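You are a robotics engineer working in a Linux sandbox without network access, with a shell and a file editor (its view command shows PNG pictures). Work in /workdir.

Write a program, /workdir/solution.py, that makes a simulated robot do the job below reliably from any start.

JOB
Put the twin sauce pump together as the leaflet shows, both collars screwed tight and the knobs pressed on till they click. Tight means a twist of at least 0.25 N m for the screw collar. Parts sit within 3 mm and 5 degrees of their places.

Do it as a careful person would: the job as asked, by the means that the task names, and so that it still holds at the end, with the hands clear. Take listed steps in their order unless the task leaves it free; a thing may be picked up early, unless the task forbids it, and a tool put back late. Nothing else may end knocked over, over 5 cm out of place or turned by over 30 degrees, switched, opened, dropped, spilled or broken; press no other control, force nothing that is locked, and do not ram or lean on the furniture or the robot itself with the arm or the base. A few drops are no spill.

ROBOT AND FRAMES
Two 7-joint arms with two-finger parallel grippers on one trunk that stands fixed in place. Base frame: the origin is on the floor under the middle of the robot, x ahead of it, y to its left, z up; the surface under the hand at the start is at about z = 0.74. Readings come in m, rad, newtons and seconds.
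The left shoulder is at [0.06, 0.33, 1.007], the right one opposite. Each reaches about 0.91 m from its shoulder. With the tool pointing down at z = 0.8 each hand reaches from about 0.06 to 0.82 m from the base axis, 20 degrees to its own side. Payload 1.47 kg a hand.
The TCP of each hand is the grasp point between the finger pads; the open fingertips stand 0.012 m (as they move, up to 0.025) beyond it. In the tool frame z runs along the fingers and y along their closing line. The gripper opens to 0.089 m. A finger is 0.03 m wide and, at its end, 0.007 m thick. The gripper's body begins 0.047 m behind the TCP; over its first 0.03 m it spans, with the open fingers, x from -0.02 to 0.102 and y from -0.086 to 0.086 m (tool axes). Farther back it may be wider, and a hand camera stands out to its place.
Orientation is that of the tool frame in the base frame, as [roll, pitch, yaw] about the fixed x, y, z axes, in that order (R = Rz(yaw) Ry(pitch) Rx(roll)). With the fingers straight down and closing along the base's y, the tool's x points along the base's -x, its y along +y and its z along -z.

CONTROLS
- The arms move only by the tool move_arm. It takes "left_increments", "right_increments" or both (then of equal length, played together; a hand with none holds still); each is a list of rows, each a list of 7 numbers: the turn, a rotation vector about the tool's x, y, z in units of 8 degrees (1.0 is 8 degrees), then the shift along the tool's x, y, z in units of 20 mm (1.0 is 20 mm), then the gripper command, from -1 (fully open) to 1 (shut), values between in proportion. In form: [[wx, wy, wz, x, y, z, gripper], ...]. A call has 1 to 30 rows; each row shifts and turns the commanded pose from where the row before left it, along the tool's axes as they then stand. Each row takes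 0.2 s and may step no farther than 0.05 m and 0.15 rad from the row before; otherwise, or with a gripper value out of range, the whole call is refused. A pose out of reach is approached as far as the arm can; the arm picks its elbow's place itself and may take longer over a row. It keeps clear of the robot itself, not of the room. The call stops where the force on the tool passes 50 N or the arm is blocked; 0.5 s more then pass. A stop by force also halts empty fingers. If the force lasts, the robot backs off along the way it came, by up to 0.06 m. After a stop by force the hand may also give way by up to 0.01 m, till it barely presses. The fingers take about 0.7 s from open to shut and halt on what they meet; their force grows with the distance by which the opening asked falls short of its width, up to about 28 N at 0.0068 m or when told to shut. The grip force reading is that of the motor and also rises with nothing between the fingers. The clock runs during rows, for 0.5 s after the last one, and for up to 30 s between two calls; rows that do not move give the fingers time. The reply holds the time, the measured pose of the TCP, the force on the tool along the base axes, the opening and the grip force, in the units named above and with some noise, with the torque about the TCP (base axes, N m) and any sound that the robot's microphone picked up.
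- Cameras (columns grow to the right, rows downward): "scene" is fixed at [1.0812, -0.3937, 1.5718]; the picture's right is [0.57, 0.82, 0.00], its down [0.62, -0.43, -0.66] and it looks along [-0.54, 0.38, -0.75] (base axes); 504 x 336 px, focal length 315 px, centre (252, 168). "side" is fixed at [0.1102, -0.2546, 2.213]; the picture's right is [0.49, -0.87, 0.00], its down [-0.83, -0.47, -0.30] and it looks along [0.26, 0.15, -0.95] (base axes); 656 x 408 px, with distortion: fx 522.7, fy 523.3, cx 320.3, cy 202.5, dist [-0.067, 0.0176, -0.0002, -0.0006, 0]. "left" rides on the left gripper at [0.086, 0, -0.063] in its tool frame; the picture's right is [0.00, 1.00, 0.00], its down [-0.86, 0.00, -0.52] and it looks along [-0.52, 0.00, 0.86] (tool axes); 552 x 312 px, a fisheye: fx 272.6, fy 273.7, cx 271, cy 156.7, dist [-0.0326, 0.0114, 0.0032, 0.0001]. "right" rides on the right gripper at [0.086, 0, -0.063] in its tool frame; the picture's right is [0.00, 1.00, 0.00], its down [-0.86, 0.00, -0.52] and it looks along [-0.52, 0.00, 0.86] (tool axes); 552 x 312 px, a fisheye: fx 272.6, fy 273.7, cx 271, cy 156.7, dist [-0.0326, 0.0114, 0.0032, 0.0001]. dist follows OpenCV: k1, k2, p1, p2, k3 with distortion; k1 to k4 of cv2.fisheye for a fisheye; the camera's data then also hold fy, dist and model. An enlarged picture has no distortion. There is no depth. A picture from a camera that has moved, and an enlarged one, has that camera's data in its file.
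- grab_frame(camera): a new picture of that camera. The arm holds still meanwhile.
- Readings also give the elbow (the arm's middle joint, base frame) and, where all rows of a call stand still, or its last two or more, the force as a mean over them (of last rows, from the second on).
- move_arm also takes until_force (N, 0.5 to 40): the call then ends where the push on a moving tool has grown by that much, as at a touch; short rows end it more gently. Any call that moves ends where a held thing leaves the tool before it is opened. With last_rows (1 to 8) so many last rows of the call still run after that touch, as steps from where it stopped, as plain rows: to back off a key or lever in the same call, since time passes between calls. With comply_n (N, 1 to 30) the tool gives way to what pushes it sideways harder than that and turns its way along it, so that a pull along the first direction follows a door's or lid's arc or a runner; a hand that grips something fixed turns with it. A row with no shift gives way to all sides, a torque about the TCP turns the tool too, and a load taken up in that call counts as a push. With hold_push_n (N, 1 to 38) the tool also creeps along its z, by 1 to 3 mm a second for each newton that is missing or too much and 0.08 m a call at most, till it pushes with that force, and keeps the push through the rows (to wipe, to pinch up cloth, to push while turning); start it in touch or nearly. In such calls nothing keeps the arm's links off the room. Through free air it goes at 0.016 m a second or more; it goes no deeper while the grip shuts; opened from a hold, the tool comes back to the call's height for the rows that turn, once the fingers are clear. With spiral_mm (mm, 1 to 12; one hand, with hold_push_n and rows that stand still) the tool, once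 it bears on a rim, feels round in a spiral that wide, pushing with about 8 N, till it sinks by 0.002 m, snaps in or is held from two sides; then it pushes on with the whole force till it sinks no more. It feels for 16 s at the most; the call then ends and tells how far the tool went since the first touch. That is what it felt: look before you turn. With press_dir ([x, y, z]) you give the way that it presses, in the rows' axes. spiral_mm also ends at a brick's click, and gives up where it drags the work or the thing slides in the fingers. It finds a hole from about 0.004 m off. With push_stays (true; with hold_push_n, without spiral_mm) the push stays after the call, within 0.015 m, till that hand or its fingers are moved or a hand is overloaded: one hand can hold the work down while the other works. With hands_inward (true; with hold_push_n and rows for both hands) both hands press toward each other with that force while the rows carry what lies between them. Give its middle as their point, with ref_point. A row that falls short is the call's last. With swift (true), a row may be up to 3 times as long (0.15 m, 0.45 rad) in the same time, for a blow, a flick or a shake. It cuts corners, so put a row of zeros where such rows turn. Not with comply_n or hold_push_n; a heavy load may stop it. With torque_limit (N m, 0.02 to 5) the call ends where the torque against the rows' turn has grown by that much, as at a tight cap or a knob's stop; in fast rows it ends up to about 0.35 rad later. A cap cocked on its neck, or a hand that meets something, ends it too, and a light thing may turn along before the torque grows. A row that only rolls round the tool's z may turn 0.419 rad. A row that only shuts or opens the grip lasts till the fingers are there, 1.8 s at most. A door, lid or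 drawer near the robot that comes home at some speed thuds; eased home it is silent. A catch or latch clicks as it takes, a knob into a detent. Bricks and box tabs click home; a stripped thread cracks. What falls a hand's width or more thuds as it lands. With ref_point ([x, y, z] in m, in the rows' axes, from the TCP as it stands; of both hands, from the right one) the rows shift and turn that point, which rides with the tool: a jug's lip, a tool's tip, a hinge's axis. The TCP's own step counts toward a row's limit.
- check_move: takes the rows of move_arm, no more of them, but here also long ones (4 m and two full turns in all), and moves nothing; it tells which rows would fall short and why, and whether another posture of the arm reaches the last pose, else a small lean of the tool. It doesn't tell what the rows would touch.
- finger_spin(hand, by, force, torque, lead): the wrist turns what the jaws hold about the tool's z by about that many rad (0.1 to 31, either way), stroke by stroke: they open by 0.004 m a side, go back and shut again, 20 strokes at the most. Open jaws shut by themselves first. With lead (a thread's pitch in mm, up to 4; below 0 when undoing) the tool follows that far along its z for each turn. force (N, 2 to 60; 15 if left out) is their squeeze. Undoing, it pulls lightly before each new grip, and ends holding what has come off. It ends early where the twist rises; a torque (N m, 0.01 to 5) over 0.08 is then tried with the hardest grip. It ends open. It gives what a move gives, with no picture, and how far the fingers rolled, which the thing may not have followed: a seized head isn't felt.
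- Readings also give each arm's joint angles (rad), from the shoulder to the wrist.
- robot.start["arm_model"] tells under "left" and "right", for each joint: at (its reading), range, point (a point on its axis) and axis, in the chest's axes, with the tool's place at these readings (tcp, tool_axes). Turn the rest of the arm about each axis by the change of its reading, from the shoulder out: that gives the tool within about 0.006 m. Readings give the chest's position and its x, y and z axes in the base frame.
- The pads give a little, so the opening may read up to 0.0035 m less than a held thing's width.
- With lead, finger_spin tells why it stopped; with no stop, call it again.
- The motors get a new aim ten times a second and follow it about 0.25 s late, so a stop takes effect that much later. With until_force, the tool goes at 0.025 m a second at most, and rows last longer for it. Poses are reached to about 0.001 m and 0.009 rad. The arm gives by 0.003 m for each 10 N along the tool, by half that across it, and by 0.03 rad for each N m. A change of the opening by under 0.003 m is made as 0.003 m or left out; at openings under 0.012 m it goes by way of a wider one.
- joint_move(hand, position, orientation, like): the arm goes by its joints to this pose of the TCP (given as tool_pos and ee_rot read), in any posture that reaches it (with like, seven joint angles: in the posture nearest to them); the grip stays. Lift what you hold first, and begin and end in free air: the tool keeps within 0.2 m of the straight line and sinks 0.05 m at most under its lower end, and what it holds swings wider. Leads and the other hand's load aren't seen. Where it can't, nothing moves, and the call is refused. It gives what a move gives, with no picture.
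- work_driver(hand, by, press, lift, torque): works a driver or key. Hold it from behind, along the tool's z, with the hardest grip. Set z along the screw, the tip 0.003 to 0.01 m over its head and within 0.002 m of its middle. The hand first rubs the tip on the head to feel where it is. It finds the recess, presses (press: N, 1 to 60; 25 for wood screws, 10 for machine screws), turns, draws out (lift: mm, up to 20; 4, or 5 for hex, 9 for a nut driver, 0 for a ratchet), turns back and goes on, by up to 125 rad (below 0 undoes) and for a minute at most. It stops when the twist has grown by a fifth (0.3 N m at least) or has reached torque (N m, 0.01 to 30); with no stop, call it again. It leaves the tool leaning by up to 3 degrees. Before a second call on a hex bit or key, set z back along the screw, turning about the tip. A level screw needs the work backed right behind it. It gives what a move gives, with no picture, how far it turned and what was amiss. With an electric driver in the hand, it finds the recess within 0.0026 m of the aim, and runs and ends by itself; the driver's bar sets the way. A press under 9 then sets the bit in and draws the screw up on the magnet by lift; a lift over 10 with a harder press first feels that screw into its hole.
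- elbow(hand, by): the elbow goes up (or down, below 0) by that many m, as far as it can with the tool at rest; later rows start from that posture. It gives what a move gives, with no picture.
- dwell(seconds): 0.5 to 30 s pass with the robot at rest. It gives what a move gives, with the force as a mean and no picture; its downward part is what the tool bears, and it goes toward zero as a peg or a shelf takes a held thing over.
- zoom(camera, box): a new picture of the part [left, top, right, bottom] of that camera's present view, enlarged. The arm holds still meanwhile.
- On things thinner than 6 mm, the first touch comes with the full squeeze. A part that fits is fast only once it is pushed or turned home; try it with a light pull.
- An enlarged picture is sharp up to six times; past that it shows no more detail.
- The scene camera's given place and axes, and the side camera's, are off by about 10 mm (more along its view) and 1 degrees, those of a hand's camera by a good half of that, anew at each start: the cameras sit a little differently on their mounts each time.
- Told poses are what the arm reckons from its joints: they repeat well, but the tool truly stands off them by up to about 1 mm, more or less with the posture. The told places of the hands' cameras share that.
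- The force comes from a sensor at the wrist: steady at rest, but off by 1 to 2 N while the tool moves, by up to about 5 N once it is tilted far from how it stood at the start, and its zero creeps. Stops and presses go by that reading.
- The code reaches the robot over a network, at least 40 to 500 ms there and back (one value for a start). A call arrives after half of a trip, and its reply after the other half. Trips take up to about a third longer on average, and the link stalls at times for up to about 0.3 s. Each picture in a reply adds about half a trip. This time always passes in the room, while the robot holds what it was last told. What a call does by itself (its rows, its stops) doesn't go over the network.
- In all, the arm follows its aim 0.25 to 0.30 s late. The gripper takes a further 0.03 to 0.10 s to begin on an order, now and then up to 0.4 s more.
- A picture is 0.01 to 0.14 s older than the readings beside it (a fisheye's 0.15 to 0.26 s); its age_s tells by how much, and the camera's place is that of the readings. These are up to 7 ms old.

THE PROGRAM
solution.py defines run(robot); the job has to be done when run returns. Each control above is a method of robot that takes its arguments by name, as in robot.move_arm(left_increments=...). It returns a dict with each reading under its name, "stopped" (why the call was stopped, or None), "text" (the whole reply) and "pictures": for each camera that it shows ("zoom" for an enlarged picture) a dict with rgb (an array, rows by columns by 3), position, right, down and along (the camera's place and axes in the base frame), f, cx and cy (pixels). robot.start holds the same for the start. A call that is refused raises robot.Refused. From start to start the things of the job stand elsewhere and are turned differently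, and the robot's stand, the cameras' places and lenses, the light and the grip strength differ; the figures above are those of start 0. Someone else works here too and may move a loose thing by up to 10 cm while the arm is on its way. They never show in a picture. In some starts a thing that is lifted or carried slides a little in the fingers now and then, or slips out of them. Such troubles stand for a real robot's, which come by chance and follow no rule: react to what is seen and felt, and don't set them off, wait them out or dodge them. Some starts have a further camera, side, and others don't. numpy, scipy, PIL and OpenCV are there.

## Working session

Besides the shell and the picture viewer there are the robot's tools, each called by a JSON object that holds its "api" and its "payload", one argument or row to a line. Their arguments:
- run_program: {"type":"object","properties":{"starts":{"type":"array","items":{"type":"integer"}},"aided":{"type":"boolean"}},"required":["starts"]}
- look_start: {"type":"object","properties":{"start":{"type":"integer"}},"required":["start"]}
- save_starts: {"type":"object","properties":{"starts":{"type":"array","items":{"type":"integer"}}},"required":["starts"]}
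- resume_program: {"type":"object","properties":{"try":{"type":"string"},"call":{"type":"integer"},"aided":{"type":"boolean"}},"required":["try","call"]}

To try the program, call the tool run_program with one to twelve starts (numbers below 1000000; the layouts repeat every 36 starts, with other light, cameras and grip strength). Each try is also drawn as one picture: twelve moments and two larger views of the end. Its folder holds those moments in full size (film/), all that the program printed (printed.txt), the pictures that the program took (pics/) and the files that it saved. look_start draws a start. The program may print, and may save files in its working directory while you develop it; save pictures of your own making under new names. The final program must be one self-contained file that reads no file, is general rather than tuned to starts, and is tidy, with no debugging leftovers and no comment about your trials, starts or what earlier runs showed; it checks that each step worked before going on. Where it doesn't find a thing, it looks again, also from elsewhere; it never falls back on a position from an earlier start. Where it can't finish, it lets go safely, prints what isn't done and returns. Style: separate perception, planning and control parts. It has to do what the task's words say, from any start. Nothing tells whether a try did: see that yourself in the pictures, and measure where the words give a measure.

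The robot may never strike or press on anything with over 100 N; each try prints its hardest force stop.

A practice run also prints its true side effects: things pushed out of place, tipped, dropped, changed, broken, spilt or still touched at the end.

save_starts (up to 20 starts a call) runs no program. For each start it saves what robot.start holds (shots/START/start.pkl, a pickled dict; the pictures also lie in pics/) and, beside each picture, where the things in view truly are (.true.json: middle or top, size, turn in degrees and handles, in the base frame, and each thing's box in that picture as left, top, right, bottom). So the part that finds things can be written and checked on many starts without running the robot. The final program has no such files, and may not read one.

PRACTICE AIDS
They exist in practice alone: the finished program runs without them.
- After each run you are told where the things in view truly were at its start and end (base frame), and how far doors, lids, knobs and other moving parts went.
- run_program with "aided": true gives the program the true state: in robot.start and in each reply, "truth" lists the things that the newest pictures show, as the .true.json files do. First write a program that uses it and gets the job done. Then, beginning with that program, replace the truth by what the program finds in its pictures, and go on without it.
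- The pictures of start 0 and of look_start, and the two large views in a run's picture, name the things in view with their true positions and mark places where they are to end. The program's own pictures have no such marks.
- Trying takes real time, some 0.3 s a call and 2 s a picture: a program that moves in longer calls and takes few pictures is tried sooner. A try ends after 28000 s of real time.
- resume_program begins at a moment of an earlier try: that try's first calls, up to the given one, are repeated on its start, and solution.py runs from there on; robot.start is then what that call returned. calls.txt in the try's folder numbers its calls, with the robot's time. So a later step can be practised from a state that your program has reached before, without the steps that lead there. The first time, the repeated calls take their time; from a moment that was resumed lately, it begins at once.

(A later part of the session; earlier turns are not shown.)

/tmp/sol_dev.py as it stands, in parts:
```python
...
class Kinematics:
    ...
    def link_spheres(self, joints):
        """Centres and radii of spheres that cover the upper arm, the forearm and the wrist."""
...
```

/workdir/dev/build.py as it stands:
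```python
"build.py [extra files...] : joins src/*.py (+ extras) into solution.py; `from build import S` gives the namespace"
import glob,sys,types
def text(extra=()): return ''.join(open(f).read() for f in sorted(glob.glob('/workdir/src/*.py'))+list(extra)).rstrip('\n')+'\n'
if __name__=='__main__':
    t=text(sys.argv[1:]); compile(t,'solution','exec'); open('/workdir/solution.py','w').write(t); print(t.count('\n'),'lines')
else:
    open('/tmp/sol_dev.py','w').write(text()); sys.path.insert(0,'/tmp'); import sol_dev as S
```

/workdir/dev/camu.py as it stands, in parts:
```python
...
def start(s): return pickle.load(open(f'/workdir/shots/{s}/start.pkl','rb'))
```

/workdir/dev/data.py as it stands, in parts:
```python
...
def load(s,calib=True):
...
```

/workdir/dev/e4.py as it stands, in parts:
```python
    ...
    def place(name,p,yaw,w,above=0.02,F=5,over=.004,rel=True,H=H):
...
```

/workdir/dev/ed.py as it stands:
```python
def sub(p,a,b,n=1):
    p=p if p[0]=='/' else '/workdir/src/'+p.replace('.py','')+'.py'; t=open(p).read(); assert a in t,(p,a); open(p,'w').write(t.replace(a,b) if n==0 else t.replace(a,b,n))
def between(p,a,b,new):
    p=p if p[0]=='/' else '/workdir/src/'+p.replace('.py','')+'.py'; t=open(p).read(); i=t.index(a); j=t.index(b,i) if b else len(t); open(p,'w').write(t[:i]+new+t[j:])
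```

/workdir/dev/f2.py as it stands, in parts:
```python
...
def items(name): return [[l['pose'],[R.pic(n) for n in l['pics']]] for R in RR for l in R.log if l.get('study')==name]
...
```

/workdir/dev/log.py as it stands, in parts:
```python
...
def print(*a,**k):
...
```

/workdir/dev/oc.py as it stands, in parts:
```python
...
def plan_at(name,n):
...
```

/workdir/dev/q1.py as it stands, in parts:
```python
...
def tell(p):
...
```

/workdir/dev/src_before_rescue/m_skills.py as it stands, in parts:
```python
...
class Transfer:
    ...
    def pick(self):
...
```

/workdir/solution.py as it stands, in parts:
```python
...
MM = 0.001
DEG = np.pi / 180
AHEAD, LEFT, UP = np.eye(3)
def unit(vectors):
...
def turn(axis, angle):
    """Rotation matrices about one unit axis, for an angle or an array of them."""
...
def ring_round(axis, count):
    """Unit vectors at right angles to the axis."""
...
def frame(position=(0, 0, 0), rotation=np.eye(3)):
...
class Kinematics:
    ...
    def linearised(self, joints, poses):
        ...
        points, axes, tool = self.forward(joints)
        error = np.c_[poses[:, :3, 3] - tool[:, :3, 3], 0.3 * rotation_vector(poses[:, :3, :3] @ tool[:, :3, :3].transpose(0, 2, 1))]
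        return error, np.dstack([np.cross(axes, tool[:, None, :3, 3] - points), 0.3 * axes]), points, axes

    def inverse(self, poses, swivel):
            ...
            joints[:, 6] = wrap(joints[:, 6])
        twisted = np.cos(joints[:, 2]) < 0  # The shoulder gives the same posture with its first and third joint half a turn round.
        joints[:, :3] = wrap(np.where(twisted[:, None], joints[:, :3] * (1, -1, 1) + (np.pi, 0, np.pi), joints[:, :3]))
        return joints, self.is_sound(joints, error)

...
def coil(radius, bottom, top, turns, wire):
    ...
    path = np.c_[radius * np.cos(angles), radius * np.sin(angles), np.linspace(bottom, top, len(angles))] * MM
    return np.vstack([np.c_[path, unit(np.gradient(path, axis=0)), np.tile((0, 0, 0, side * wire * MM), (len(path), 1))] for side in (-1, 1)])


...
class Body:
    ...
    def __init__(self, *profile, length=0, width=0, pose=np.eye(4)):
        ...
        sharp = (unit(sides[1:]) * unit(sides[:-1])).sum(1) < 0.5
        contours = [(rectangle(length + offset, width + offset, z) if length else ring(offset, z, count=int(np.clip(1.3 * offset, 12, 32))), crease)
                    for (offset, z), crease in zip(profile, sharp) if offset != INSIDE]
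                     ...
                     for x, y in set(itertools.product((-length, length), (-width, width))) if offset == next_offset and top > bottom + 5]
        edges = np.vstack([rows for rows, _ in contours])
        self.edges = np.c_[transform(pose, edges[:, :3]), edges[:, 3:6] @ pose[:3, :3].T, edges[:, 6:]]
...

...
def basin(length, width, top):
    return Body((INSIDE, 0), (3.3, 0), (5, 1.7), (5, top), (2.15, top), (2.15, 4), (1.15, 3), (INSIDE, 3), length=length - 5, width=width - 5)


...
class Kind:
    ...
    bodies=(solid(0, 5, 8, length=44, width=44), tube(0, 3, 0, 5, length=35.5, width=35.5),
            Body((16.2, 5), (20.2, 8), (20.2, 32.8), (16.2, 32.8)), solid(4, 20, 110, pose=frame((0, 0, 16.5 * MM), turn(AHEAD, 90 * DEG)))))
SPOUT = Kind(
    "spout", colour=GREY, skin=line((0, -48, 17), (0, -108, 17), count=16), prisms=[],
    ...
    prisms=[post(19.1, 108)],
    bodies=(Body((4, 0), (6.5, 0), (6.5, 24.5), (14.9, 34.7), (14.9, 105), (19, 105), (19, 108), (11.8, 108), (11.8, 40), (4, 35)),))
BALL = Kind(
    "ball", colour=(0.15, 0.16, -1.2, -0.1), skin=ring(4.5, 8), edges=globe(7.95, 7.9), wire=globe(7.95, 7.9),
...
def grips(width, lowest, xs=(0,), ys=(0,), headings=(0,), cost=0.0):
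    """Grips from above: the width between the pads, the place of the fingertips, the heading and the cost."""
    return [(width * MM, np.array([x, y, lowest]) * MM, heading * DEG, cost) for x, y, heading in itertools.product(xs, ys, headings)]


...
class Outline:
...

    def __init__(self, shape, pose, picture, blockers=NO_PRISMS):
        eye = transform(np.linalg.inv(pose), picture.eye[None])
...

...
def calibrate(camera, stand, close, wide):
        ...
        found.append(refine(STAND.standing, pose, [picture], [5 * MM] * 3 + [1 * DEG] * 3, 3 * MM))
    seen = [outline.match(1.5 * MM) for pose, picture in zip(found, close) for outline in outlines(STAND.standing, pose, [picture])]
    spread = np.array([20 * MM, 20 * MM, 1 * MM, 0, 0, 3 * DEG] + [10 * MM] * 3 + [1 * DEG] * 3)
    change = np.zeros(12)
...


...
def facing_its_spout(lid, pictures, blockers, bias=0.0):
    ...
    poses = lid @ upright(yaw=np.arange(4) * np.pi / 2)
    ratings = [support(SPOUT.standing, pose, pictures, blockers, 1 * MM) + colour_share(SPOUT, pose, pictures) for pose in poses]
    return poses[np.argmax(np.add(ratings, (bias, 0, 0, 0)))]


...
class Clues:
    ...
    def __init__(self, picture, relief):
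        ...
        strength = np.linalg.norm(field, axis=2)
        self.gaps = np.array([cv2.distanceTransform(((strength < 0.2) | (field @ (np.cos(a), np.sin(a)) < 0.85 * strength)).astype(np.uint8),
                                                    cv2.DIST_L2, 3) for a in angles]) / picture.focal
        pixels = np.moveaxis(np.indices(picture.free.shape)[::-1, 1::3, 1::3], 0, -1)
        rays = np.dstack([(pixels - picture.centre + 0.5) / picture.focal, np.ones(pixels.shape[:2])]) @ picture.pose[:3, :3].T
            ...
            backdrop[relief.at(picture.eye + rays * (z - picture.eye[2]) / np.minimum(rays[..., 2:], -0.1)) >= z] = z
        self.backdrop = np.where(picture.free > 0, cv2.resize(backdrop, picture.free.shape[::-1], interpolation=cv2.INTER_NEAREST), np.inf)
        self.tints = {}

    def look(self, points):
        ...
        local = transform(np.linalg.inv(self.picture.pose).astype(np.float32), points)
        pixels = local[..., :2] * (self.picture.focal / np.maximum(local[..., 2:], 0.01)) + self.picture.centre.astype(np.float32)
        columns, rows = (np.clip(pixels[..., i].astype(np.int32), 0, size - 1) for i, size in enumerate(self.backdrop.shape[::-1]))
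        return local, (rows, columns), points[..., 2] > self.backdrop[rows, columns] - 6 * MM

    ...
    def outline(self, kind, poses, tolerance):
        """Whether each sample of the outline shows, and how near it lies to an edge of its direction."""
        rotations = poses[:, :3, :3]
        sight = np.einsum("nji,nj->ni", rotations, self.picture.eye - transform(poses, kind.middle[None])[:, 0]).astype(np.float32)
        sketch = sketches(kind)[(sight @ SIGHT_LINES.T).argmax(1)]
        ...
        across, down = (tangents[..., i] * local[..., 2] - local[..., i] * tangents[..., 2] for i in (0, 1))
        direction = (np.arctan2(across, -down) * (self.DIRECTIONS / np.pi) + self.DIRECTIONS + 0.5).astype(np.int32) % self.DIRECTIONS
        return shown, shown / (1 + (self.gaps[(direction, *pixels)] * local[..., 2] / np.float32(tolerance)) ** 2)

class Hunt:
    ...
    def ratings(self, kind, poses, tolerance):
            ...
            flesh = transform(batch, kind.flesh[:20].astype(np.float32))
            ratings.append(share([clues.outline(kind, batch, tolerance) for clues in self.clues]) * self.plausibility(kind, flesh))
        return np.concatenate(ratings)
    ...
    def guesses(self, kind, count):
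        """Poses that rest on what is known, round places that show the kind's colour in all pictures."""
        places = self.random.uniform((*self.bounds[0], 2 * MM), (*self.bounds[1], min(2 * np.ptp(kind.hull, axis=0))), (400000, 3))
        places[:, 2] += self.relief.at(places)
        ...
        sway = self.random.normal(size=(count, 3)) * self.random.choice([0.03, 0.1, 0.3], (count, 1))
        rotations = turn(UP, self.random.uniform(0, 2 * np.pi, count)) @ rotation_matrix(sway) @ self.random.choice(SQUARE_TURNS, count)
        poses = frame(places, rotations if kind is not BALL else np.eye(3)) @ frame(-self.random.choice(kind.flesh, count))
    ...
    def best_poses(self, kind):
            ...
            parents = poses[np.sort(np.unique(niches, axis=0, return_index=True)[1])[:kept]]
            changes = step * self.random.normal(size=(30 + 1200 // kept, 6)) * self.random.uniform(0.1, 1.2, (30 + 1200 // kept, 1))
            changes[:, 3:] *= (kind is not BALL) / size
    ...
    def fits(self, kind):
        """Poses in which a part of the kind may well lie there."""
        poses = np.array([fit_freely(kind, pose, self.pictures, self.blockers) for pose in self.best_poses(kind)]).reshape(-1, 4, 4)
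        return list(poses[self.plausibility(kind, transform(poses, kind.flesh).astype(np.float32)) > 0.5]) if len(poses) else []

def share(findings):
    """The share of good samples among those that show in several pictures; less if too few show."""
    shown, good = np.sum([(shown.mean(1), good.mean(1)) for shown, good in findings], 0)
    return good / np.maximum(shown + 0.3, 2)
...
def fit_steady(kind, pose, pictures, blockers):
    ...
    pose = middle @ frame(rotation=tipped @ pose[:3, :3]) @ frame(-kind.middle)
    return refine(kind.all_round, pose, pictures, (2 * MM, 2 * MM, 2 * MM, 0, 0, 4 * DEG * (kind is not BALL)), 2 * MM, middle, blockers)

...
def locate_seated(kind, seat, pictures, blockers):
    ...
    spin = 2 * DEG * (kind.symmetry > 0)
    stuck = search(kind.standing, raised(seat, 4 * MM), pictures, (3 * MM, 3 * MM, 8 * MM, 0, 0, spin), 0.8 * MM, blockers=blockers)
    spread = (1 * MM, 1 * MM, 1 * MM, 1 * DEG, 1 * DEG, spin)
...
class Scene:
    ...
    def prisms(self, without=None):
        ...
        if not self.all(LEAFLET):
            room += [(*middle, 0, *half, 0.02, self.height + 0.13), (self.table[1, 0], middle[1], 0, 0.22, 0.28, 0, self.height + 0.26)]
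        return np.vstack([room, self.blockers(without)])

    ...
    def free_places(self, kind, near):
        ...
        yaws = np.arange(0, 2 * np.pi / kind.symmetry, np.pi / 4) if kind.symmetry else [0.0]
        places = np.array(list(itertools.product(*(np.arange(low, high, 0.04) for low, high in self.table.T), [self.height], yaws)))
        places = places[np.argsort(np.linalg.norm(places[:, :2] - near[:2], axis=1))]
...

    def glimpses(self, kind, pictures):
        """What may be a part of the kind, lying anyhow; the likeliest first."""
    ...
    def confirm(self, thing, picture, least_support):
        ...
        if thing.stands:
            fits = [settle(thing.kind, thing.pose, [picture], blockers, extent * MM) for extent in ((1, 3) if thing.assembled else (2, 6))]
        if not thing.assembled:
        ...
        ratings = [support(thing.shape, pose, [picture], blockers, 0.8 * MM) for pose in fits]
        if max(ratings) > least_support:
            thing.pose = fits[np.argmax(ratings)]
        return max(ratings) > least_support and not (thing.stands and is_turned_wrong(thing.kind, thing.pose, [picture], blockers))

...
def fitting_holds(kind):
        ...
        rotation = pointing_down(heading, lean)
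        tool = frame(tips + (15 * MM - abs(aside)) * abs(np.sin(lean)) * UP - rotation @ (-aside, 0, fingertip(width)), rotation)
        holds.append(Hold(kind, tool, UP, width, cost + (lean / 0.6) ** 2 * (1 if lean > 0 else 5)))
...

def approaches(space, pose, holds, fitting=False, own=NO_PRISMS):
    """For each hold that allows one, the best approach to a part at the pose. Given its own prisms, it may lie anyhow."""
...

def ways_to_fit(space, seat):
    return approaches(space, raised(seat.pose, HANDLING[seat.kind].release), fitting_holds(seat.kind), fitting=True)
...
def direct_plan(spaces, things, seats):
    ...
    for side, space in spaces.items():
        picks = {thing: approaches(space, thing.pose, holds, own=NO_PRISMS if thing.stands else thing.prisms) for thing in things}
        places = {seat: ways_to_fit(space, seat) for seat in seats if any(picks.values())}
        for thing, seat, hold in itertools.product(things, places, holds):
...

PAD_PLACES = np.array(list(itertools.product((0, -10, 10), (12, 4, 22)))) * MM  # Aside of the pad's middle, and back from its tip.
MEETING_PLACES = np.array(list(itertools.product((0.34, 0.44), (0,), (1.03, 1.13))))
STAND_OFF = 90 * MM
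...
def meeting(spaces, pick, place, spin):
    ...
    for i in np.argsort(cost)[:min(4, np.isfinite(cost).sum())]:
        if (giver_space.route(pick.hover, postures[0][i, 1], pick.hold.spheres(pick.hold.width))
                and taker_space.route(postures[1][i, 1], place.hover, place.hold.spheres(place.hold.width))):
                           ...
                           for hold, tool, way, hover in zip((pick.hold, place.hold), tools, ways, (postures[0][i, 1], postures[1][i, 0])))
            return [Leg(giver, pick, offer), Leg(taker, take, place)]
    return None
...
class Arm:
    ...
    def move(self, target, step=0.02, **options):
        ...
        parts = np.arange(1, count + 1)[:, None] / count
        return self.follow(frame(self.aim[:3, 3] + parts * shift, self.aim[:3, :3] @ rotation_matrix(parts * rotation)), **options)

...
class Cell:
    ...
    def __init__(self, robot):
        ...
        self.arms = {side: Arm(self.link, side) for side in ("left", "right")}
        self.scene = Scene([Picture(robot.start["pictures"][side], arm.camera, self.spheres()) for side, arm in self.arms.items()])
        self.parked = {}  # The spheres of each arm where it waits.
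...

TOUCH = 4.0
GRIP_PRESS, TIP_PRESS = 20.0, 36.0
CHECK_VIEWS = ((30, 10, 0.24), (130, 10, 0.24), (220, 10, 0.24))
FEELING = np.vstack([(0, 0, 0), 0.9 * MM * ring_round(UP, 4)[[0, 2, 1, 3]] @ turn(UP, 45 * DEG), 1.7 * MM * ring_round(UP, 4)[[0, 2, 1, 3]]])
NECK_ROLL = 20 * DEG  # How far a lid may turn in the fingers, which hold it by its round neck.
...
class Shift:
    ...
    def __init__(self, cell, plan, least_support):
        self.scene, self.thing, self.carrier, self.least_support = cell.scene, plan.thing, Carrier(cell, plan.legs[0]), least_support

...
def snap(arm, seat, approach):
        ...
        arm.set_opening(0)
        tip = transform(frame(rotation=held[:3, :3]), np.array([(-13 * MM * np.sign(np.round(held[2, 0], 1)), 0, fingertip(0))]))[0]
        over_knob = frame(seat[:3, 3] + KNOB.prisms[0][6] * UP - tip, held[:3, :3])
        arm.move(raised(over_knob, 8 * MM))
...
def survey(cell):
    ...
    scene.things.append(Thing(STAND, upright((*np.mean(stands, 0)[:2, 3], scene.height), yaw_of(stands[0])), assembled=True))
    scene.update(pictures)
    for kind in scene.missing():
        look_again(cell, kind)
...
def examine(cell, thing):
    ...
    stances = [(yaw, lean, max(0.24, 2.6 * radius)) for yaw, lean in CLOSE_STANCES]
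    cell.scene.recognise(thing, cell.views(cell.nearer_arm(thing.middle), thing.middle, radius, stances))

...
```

```bash
cd /workdir/dev; export OMP_NUM_THREADS=1 OPENBLAS_NUM_THREADS=1; cp /workdir/solution.py /tmp/sol_old.py; rm -rf src_030; cp -r ../src src_030; python3 - <<'E'
from ed import *
# robot
sub('b_robot','''        error = np.c_[poses[:, :3, 3] - tool[:, :3, 3], 0.3 * rotation_vector(poses[:, :3, :3] @ tool[:, :3, :3].transpose(0, 2, 1))]
''','''        askew = rotation_vector(poses[:, :3, :3] @ tool[:, :3, :3].transpose(0, 2, 1))
        error = np.c_[poses[:, :3, 3] - tool[:, :3, 3], 0.3 * askew]
''')
sub('b_robot','''        twisted = np.cos(joints[:, 2]) < 0  # The shoulder gives the same posture with its first and third joint half a turn round.
''','''        # The shoulder gives the same posture with its first and third joint half a turn round.
        twisted = np.cos(joints[:, 2]) < 0
''')
# things
sub('c_things','''    return np.vstack([np.c_[path, unit(np.gradient(path, axis=0)), np.tile((0, 0, 0, side * wire * MM), (len(path), 1))] for side in (-1, 1)])''',
'''    tangents = unit(np.gradient(path, axis=0))
    return np.vstack([np.c_[path, tangents, np.tile((0, 0, 0, side * wire * MM), (len(path), 1))] for side in (-1, 1)])''')
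between('c_things','        contours = [(rectangle(length + offset','        edges = np.vstack([rows for','''        corners = set(itertools.product((-length, length), (-width, width)))

        def contour(offset, z):
            if length:
                return rectangle(length + offset, width + offset, z)
            return ring(offset, z, count=int(np.clip(1.3 * offset, 12, 32)))

        contours = [(contour(offset, z), crease) for (offset, z), crease in zip(profile, sharp) if offset != INSIDE]
        for (offset, bottom), (next_offset, top) in zip(profile, profile[1:]):
            if offset == next_offset and top > bottom + 5:
                contours += [(shaft(offset, (x, y, bottom), (x, y, top)), False) for x, y in corners]
''')
sub('c_things','(1.15, 3), (INSIDE, 3), length=length - 5','(1.15, 3), (INSIDE, 3),\n                length=length - 5')
sub('c_things','(16.2, 32.8)), solid(4, 20, 110','(16.2, 32.8)),\n            solid(4, 20, 110')
sub('c_things','(19, 105), (19, 108), (11.8, 108)','(19, 105), (19, 108),\n                 (11.8, 108)')
sub('c_things','heading * DEG, cost) for x, y, heading','heading * DEG, cost)\n            for x, y, heading')
# perception
sub('e_fit','''    seen = [outline.match(1.5 * MM) for pose, picture in zip(found, close) for outline''','''    seen = [outline.match(1.5 * MM) for pose, picture in zip(found, close)
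            for outline''')
sub('f_find','colour_share(SPOUT, pose, pictures) for pose in poses]','colour_share(SPOUT, pose, pictures)\n               for pose in poses]')
between('f_findany','        self.gaps = np.array([cv2.distanceTransform','        pixels = np.moveaxis(np.indices(picture.free','''        edgeless = [(strength < 0.2) | (field @ (np.cos(angle), np.sin(angle)) < 0.85 * strength) for angle in angles]
        self.gaps = np.array([cv2.distanceTransform(mask.astype(np.uint8), cv2.DIST_L2, 3) for mask in edgeless]) / picture.focal
''')
sub('f_findany','''        self.backdrop = np.where(picture.free > 0, cv2.resize(backdrop, picture.free.shape[::-1], interpolation=cv2.INTER_NEAREST), np.inf)''',
'''        backdrop = cv2.resize(backdrop, picture.free.shape[::-1], interpolation=cv2.INTER_NEAREST)
        self.backdrop = np.where(picture.free > 0, backdrop, np.inf)''')
between('f_findany','        pixels = local[..., :2] * (self.picture.focal','        return local, (rows, columns)','''        scale = self.picture.focal / np.maximum(local[..., 2:], 0.01)
        pixels = (local[..., :2] * scale + self.picture.centre.astype(np.float32)).astype(np.int32)
        columns, rows = (np.clip(pixels[..., i], 0, size - 1) for i, size in enumerate(self.backdrop.shape[::-1]))
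''')
sub('f_findany','''        rotations = poses[:, :3, :3]
        sight = np.einsum("nji,nj->ni", rotations, self.picture.eye - transform(poses, kind.middle[None])[:, 0]).astype(np.float32)''',
'''        rotations, middles = poses[:, :3, :3], transform(poses, kind.middle[None])[:, 0]
        sight = np.einsum("nji,nj->ni", rotations, self.picture.eye - middles).astype(np.float32)''')
sub('f_findany','''        direction = (np.arctan2(across, -down) * (self.DIRECTIONS / np.pi) + self.DIRECTIONS + 0.5).astype(np.int32) % self.DIRECTIONS''',
'''        sector = np.arctan2(across, -down) * (self.DIRECTIONS / np.pi)
        direction = (sector + self.DIRECTIONS + 0.5).astype(np.int32) % self.DIRECTIONS''')
sub('f_findany','''            ratings.append(share([clues.outline(kind, batch, tolerance) for clues in self.clues]) * self.plausibility(kind, flesh))''',
'''            borne_out = share([clues.outline(kind, batch, tolerance) for clues in self.clues])
            ratings.append(borne_out * self.plausibility(kind, flesh))''')
sub('f_findany','''        places = self.random.uniform((*self.bounds[0], 2 * MM), (*self.bounds[1], min(2 * np.ptp(kind.hull, axis=0))), (400000, 3))''',
'''        highest = min(2 * np.ptp(kind.hull, axis=0))
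        places = self.random.uniform((*self.bounds[0], 2 * MM), (*self.bounds[1], highest), (400000, 3))''')
sub('f_findany','''        rotations = turn(UP, self.random.uniform(0, 2 * np.pi, count)) @ rotation_matrix(sway) @ self.random.choice(SQUARE_TURNS, count)''',
'''        yaws = self.random.uniform(0, 2 * np.pi, count)
        rotations = turn(UP, yaws) @ rotation_matrix(sway) @ self.random.choice(SQUARE_TURNS, count)''')
sub('f_findany','''            changes = step * self.random.normal(size=(30 + 1200 // kept, 6)) * self.random.uniform(0.1, 1.2, (30 + 1200 // kept, 1))''',
'''            brood = 30 + 1200 // kept
            changes = step * self.random.normal(size=(brood, 6)) * self.random.uniform(0.1, 1.2, (brood, 1))''')
between('f_findany','        poses = np.array([fit_freely(kind, pose, self.pictures','\n\ndef share','''        poses = [fit_freely(kind, pose, self.pictures, self.blockers) for pose in self.best_poses(kind)]
        return [pose for pose in poses if self.plausibility(kind, transform(pose[None], kind.flesh).astype(np.float32))[0] > 0.5]
''')
sub('f_findany','''    return refine(kind.all_round, pose, pictures, (2 * MM, 2 * MM, 2 * MM, 0, 0, 4 * DEG * (kind is not BALL)), 2 * MM, middle, blockers)''',
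'''    spread = (2 * MM, 2 * MM, 2 * MM, 0, 0, 4 * DEG * (kind is not BALL))
    return refine(kind.all_round, pose, pictures, spread, 2 * MM, middle, blockers)''')
sub('g_scene','''    stuck = search(kind.standing, raised(seat, 4 * MM), pictures, (3 * MM, 3 * MM, 8 * MM, 0, 0, spin), 0.8 * MM, blockers=blockers)''',
'''    ranges = (3 * MM, 3 * MM, 8 * MM, 0, 0, spin)
    stuck = search(kind.standing, raised(seat, 4 * MM), pictures, ranges, 0.8 * MM, blockers=blockers)''')
sub('g_scene','self.height + 0.13), (self.table','self.height + 0.13),\n                     (self.table')
sub('g_scene','''        places = np.array(list(itertools.product(*(np.arange(low, high, 0.04) for low, high in self.table.T), [self.height], yaws)))''',
'''        xs, ys = (np.arange(low, high, 0.04) for low, high in self.table.T)
        places = np.array(list(itertools.product(xs, ys, [self.height], yaws)))''')
sub('g_scene','''            fits = [settle(thing.kind, thing.pose, [picture], blockers, extent * MM) for extent in ((1, 3) if thing.assembled else (2, 6))]''',
'''            extents = (1 * MM, 3 * MM) if thing.assembled else (2 * MM, 6 * MM)
            fits = [settle(thing.kind, thing.pose, [picture], blockers, extent) for extent in extents]''')
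sub('g_scene','''        if max(ratings) > least_support:
            thing.pose = fits[np.argmax(ratings)]
        return max(ratings) > least_support and not (thing.stands and is_turned_wrong(thing.kind, thing.pose, [picture], blockers))''',
'''        if max(ratings) <= least_support:
            return False
        thing.pose = fits[np.argmax(ratings)]
        return not (thing.stands and is_turned_wrong(thing.kind, thing.pose, [picture], blockers))''')
# planning
sub('i_grasp','''        tool = frame(tips + (15 * MM - abs(aside)) * abs(np.sin(lean)) * UP - rotation @ (-aside, 0, fingertip(width)), rotation)''',
'''        rise = (15 * MM - abs(aside)) * abs(np.sin(lean))
        tool = frame(tips + rise * UP - rotation @ (-aside, 0, fingertip(width)), rotation)''')
between('i_grasp','def approaches(','def ways_to_fit','''def clear_lifts(space, hands, spheres, least):
    """For each row of poses: the least lift after which the spheres are clear to travel at all of them, or infinity."""
    clear = (space.hover_clearance(raised(hands[:, :, None], LIFTS), spheres).min(1) > 22 * MM) & (LIFTS >= least)
    return np.where(clear, LIFTS, np.inf).min(1)


def approaches(space, pose, holds, fitting=False, own=NO_PRISMS):
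    """For each hold that allows one, the best approach to a part at the pose. Given its own prisms, it may lie anyhow."""
    kind, handling = holds[0].kind, HANDLING[holds[0].kind]
    levelled = pose if kind.symmetry else pose @ upright(yaw=np.arctan2(pose[2, 1], pose[2, 0]))
    parts = levelled @ like_turns(kind)
    hands = np.concatenate([parts @ hold.tool for hold in holds])
    ways = np.concatenate([parts[:, :3, :3] @ hold.way for hold in holds])
    hold_of, widths = (np.repeat(values, len(parts)) for values in (range(len(holds)), [hold.width for hold in holds]))
    opening, lift, stroke = np.zeros((3, len(hands)))

    from_above = (hands[:, 2, 2] < -0.2) & (np.abs(hands[:, 2, 1]) < 0.75)
    cost = np.where(from_above & (space.kinematics.stretch(hands) > 0), 0, np.inf)
    for width in np.unique(widths[np.isfinite(cost)]):
        usable = np.isfinite(cost) & (widths == width)
        cost[usable], opening[usable] = finger_room(space, hands[usable], width)
        if len(own):
            cost[usable] += slant_cost(space, own, hands[usable], ways[usable], width)

    tops = np.stack([frame(WAY_IN * ways * (1, 1, 0)) @ hands, hands] if len(own) else [hands], 1)
    least_lift = handling.entry - handling.release + 40 * MM if fitting else 0
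    for i in np.unique(hold_of[np.isfinite(cost)]):
        usable = np.isfinite(cost) & (hold_of == i)
        lift[usable] = clear_lifts(space.including(own), tops[usable], holds[i].spheres(opening[usable].max()), least_lift)
    cost[np.isinf(lift)] = np.inf

    usable, hovers = np.isfinite(cost), np.zeros((len(hands), 7))
    if usable.any():
        paths = np.concatenate([raised(tops[usable], lift[usable, None]), hands[usable, None]], 1)
        joints, posture_cost = space.postures(paths)
        hovers[usable], cost[usable] = joints[:, 0], cost[usable] + posture_cost

    if fitting and kind is COLLAR:
        stroke = np.minimum(free_strokes(cost.reshape(len(holds), -1) < 2.5).ravel(), space.kinematics.roll_left(hovers) - 0.4)
        cost += np.where(stroke > 25 * DEG, 3 * shortfall(stroke, LONGEST_STROKE), np.inf)
    best = cost.reshape(len(holds), -1).argmin(1) + len(parts) * np.arange(len(holds))
    return {hold: Approach(hold, hands[i], ways[i], hovers[i], opening[i], cost[i], lift[i], stroke[i])
            for hold, i in zip(holds, best) if np.isfinite(cost[i])}


''')
sub('i_grasp','else thing.prisms) for thing in things}','else thing.prisms)\n                 for thing in things}')
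sub('j_relay','''PAD_PLACES = np.array(list(itertools.product((0, -10, 10), (12, 4, 22)))) * MM  # Aside of the pad's middle, and back from its tip.''',
'''# Aside of the pad's middle, and back from its tip.
PAD_PLACES = np.array(list(itertools.product((0, -10, 10), (12, 4, 22)))) * MM''')
between('j_relay','        if (giver_space.route(pick.hover','            return [Leg(giver','''        offering, waiting, taking = postures[0][i, 1], postures[1][i, 0], postures[1][i, 1]
        if (giver_space.route(pick.hover, offering, pick.hold.spheres(pick.hold.width))
                and taker_space.route(taking, place.hover, place.hold.spheres(place.hold.width))):
            offer, take = (Approach(hold, parts[i] @ tool, parts[i, :3, :3] @ way, hover, openings(hold.width)[1], 0.0)
                           for hold, tool, way, hover in zip((pick.hold, place.hold), tools, ways, (offering, waiting)))
''')
# control
sub('k_control','''        return self.follow(frame(self.aim[:3, 3] + parts * shift, self.aim[:3, :3] @ rotation_matrix(parts * rotation)), **options)''',
'''        poses = frame(self.aim[:3, 3] + parts * shift, self.aim[:3, :3] @ rotation_matrix(parts * rotation))
        return self.follow(poses, **options)''')
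sub('l_cell','''        self.scene = Scene([Picture(robot.start["pictures"][side], arm.camera, self.spheres()) for side, arm in self.arms.items()])''',
'''        pictures = robot.start["pictures"]
        self.scene = Scene([Picture(pictures[side], arm.camera, self.spheres()) for side, arm in self.arms.items()])''')
sub('m_skills','''FEELING = np.vstack([(0, 0, 0), 0.9 * MM * ring_round(UP, 4)[[0, 2, 1, 3]] @ turn(UP, 45 * DEG), 1.7 * MM * ring_round(UP, 4)[[0, 2, 1, 3]]])''',
'''CROSS = ring_round(UP, 4)[[0, 2, 1, 3]]
FEELING = np.vstack([(0, 0, 0), 0.9 * MM * CROSS @ turn(UP, 45 * DEG), 1.7 * MM * CROSS])  # Where to try, aside of the aim.''')
sub('m_skills','''        self.scene, self.thing, self.carrier, self.least_support = cell.scene, plan.thing, Carrier(cell, plan.legs[0]), least_support''',
'''        self.scene, self.thing, self.least_support = cell.scene, plan.thing, least_support
        self.carrier = Carrier(cell, plan.legs[0])''')
sub('m_skills','''        tip = transform(frame(rotation=held[:3, :3]), np.array([(-13 * MM * np.sign(np.round(held[2, 0], 1)), 0, fingertip(0))]))[0]
        over_knob = frame(seat[:3, 3] + KNOB.prisms[0][6] * UP - tip, held[:3, :3])''',
'''        lowest_tip = held[:3, :3] @ (-13 * MM * np.sign(np.round(held[2, 0], 1)), 0, fingertip(0))
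        over_knob = frame(seat[:3, 3] + KNOB.prisms[0][6] * UP - lowest_tip, held[:3, :3])''')
sub('m_skills','''TOUCH = 4.0
GRIP_PRESS, TIP_PRESS = 20.0, 36.0''','''TOUCH, GRIP_PRESS, TIP_PRESS = 4.0, 20.0, 36.0  # Newtons.''')
# no pictures
sub('n_job','''        scene.update(pictures)
        for thing in scene.all(kind):''','''        if not pictures:
            continue
        scene.update(pictures)
        for thing in scene.all(kind):''')
sub('n_job','''    cell.scene.recognise(thing, cell.views(cell.nearer_arm(thing.middle), thing.middle, radius, stances))''',
'''    pictures = cell.views(cell.nearer_arm(thing.middle), thing.middle, radius, stances)
    if pictures:
        cell.scene.recognise(thing, pictures)
    else:
        cell.scene.things.remove(thing)''')
E
cat > eq.py <<'E'
from q1 import *
import sol_old as O
for n,k in KINDS.items():
    o=[x for x in vars(O).values() if isinstance(x,O.Kind) and x.name==n][0]
    assert np.array_equal(k.edges,o.edges)
    for a,b in zip(k.bodies,o.bodies): assert np.array_equal(a.edges,b.edges) and np.array_equal(a.creases,b.creases),n
    if k.bodies: assert np.array_equal(k.all_round.edges,o.all_round.edges)
assert np.allclose(S.FEELING,O.FEELING)
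OK={k.name:k for k in vars(O).values() if isinstance(k,O.Kind)}
for name,n in(('029_68',539),('029_60',245),('030_89',385),('030_89',197)):
    R,c,things,seats=plan_at(name,n); tell(S.make_plan(c.scene,c.spaces,things,seats))
    def sp(w): return {h:O.Space(O.Kinematics(R.start,h),s.prisms,s.other_arm,s.floor,s.setbacks) for h,s in c.spaces(None if w is None else things[[np.allclose(t.pose,w.pose) for t in things].index(True)]).items()}
    tell(O.make_plan(c.scene,sp,[O.Thing(OK[t.kind.name],t.pose) for t in things],[Seat(OK[s.kind.name],s.pose) for s in seats]))
R=Run('030_start89'); g=[l for l in R.log if 'glimpses' in l][0]; P=[R.pic(n) for n in g['pics']]
a=S.Hunt(P,g['table'],g['height'],g['blockers']).fits(S.SPRING); b=O.Hunt(P,g['table'],g['height'],g['blockers']).fits(O.SPRING); print(len(a),len(b),np.allclose(a,b))
a=S.Hunt(P[:1],g['table'],g['height'],g['blockers']).fits(S.SPRING); print(len(a))
E
python3 eq.py; awk 'length>128 {print FILENAME":"FNR": "$0}' ../src/*.py
```

```text
   left w21 cost 0.08 0.18 0.00 [-1.36 -0.34  1.27  2.34  0.21  1.01  2.03] z [-0.11  0.13 -0.98] [ 0.59  0.67  0.    1.08 -0.18  1.37  1.47] z [ 0.12  0.13 -0.98]
   left w21 cost 0.08 0.18 0.00 [-1.36 -0.34  1.27  2.34  0.21  1.01  2.03] z [-0.11  0.13 -0.98] [ 0.59  0.67  0.    1.08 -0.18  1.37  1.47] z [ 0.12  0.13 -0.98]
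   left w84 cost 0.39 0.54 0.00 [ 0.25  0.83 -0.    0.99 -0.25  1.21 -1.98] z [ 0.17  0.19 -0.97] [0.24 0.09 0.05 1.74 0.89 1.95 1.84] z [-0.69 -0.55 -0.47]
   right w3 cost 0.00 0.00 0.00 [ 0.   -0.73 -0.    2.43  1.09  1.53 -2.45] z [-0.02  0.88 -0.47] [ 0.38  0.57  0.    1.22 -0.    1.35 -1.2 ] z [ 0.  0. -1.]
   left w84 cost 0.39 0.54 0.00 [ 0.25  0.83 -0.    0.99 -0.25  1.21 -1.98] z [ 0.17  0.19 -0.97] [0.24 0.09 0.05 1.74 0.89 1.95 1.84] z [-0.69 -0.55 -0.47]
   right w3 cost 0.00 0.00 0.00 [ 0.   -0.73 -0.    2.43  1.09  1.53 -2.45] z [-0.02  0.88 -0.47] [ 0.38  0.57  0.    1.22 -0.    1.35 -1.2 ] z [ 0.  0. -1.]
   right w21 cost 0.71 0.00 0.00 [ 0.16  0.3   0.    1.91 -0.    0.93  1.68] z [ 0.  0. -1.] [ 0.61 -0.48  0.03  2.4   0.44  0.49  2.07] z [ 0.44  0.56 -0.7 ]
   left w21 cost 0.08 0.00 0.00 [-1.   -0.3   0.92  1.74  1.01  1.8   2.45] z [-0.15 -0.7  -0.7 ] [ 0.58  0.66  0.    1.12 -0.15  1.27  1.  ] z [ 0.16  0.07 -0.98]
   right w21 cost 0.71 0.00 0.00 [ 0.16  0.3   0.    1.91 -0.    0.93  1.68] z [ 0.  0. -1.] [ 0.61 -0.48  0.03  2.4   0.44  0.49  2.07] z [ 0.44  0.56 -0.7 ]
   left w21 cost 0.08 0.00 0.00 [-1.   -0.3   0.92  1.74  1.01  1.8   2.45] z [-0.15 -0.7  -0.7 ] [ 0.58  0.66  0.    1.12 -0.15  1.27  1.  ] z [ 0.16  0.07 -0.98]
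   right w42 cost 0.08 0.00 0.00 [-0.18  0.74  0.    1.18  0.1   1.07 -0.56] z [ 0.16  0.06 -0.98] [ 0.34  0.4   0.    1.68 -0.07  0.9   0.37] z [ 0.17  0.   -0.98]
   right w42 cost 0.08 0.00 0.00 [-0.18  0.74  0.    1.18  0.1   1.07 -0.56] z [ 0.16  0.06 -0.98] [ 0.34  0.4   0.    1.68 -0.07  0.9   0.37] z [ 0.17  0.   -0.98]
12 12 True
0
../src/f_findany.py:43:         self.gaps = np.array([cv2.distanceTransform(mask.astype(np.uint8), cv2.DIST_L2, 3) for mask in edgeless]) / picture.focal
../src/f_findany.py:140:         return [pose for pose in poses if self.plausibility(kind, transform(pose[None], kind.flesh).astype(np.float32))[0] > 0.5]
```

```bash
cd /workdir/dev; export OMP_NUM_THREADS=1 OPENBLAS_NUM_THREADS=1; python3 - <<'E'
from ed import *
sub('f_findany','''        self.gaps = np.array([cv2.distanceTransform(mask.astype(np.uint8), cv2.DIST_L2, 3) for mask in edgeless]) / picture.focal''','''        self.gaps = np.array([cv2.distanceTransform(np.uint8(mask), cv2.DIST_L2, 3) for mask in edgeless]) / picture.focal''')
sub('f_findany','''self.plausibility(kind, transform(pose[None], kind.flesh).astype(np.float32))[0] > 0.5]''','''self.plausibility(kind, np.float32(transform(pose[None], kind.flesh)))[0] > 0.5]''')
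E
cat > wg.py <<'E'
from rl import *
import sys
np.set_printoptions(suppress=True,precision=2,linewidth=200)
out=[]
for d in sorted(glob.glob(f'/workdir/runs/{sys.argv[1]}_start*')):
    R=pickle.load(open(d+'/log.pkl','rb')); k=S.Kinematics(R['start'],'left'); wall=[l for l in R['log'] if 'things' in l][0]['table'][1,1]
    L=[l for l in R['log'] if 'call' in l]; J=np.array([l['reply']['left_joint angles'] for l in L]); c,r=k.link_spheres(J); g=wall-(c[...,1]+r).max(1)
    scr=np.array(['torque_limit' in l['args'] and 'left_increments' in l['args'] for l in L])
    out.append((d[14:],round(wall,3),round(g.min()*1e3),L[g.argmin()]['n'],L[g.argmin()]['call'],round(g[scr].min()*1e3) if scr.any() else 999))
print(sorted(out,key=lambda o:o[2])[:8]); print(sorted(out,key=lambda o:o[5])[:6])
E
python3 wg.py "02[6-9]"; python3 wg.py 030; python3 eq.py | tail -2
```

```text
12 12 True
0Traceback (most recent call last):
  File "/workdir/dev/wg.py", line 7, in <module>
    L=[l for l in R['log'] if 'call' in l]; J=np.array([l['reply']['left_joint angles'] for l in L]); c,r=k.link_spheres(J); g=wall-(c[...,1]+r).max(1)
                                                        ~~~~~~~~~~^^^^^^^^^^^^^^^^^^^^^
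KeyError: 'left_joint angles'
Traceback (most recent call last):
  File "/workdir/dev/wg.py", line 7, in <module>
    L=[l for l in R['log'] if 'call' in l]; J=np.array([l['reply']['left_joint angles'] for l in L]); c,r=k.link_spheres(J); g=wall-(c[...,1]+r).max(1)
                                                        ~~~~~~~~~~^^^^^^^^^^^^^^^^^^^^^
KeyError: 'left_joint angles'
```

```bash
cd /workdir/dev; export OMP_NUM_THREADS=1 OPENBLAS_NUM_THREADS=1; python3 build.py; cd ..; wc solution.py; python3 -c "import ast;ast.parse(open('solution.py').read())"; head -60 solution.py; grep -n "open(\|pickle\|truth\|debug" solution.py | head
```

```text
2574 lines
  2574  15128 129004 solution.py
"""Puts the twin sauce pump together with two arms, guided by the hand cameras.

The parts of this file: geometry, models, perception, planning, control and the job.
Lengths are in m and angles in rad, except in the models' drawings, which are in mm.
"""
import contextlib
import functools
import itertools
from dataclasses import dataclass, replace

import cv2
import numpy as np
from scipy.sparse.csgraph import dijkstra
from scipy.spatial import ConvexHull
from scipy.spatial.distance import cdist
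from scipy.spatial.transform import Rotation


class Trouble(Exception):
    """A step did not go as planned."""


class Refusal(Trouble):
    """The robot did not take a call."""


class NoRoute(Trouble):
    """An arm cannot get to a posture through free air."""


# ======================================================================================
# Geometry
# ======================================================================================

MM = 0.001
DEG = np.pi / 180
AHEAD, LEFT, UP = np.eye(3)


def unit(vectors):
    return vectors / np.maximum(np.linalg.norm(vectors, axis=-1, keepdims=True), 1e-12)


def wrap(angle, period=2 * np.pi):
    return (angle + period / 2) % period - period / 2


def turn(axis, angle):
    """Rotation matrices about one unit axis, for an angle or an array of them."""
    cross = np.cross(np.eye(3), axis)
    angle = np.asarray(angle, float)[..., None, None]
    return np.eye(3) + np.sin(angle) * cross + (1 - np.cos(angle)) * (cross @ cross)


def ring_round(axis, count):
    """Unit vectors at right angles to the axis."""
    first = unit(np.cross(axis, np.eye(3)[np.abs(axis).argmin()]))
    angles = np.linspace(0, 2 * np.pi, count, endpoint=False)[:, None]
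    return np.cos(angles) * first + np.sin(angles) * np.cross(unit(axis), first)
```

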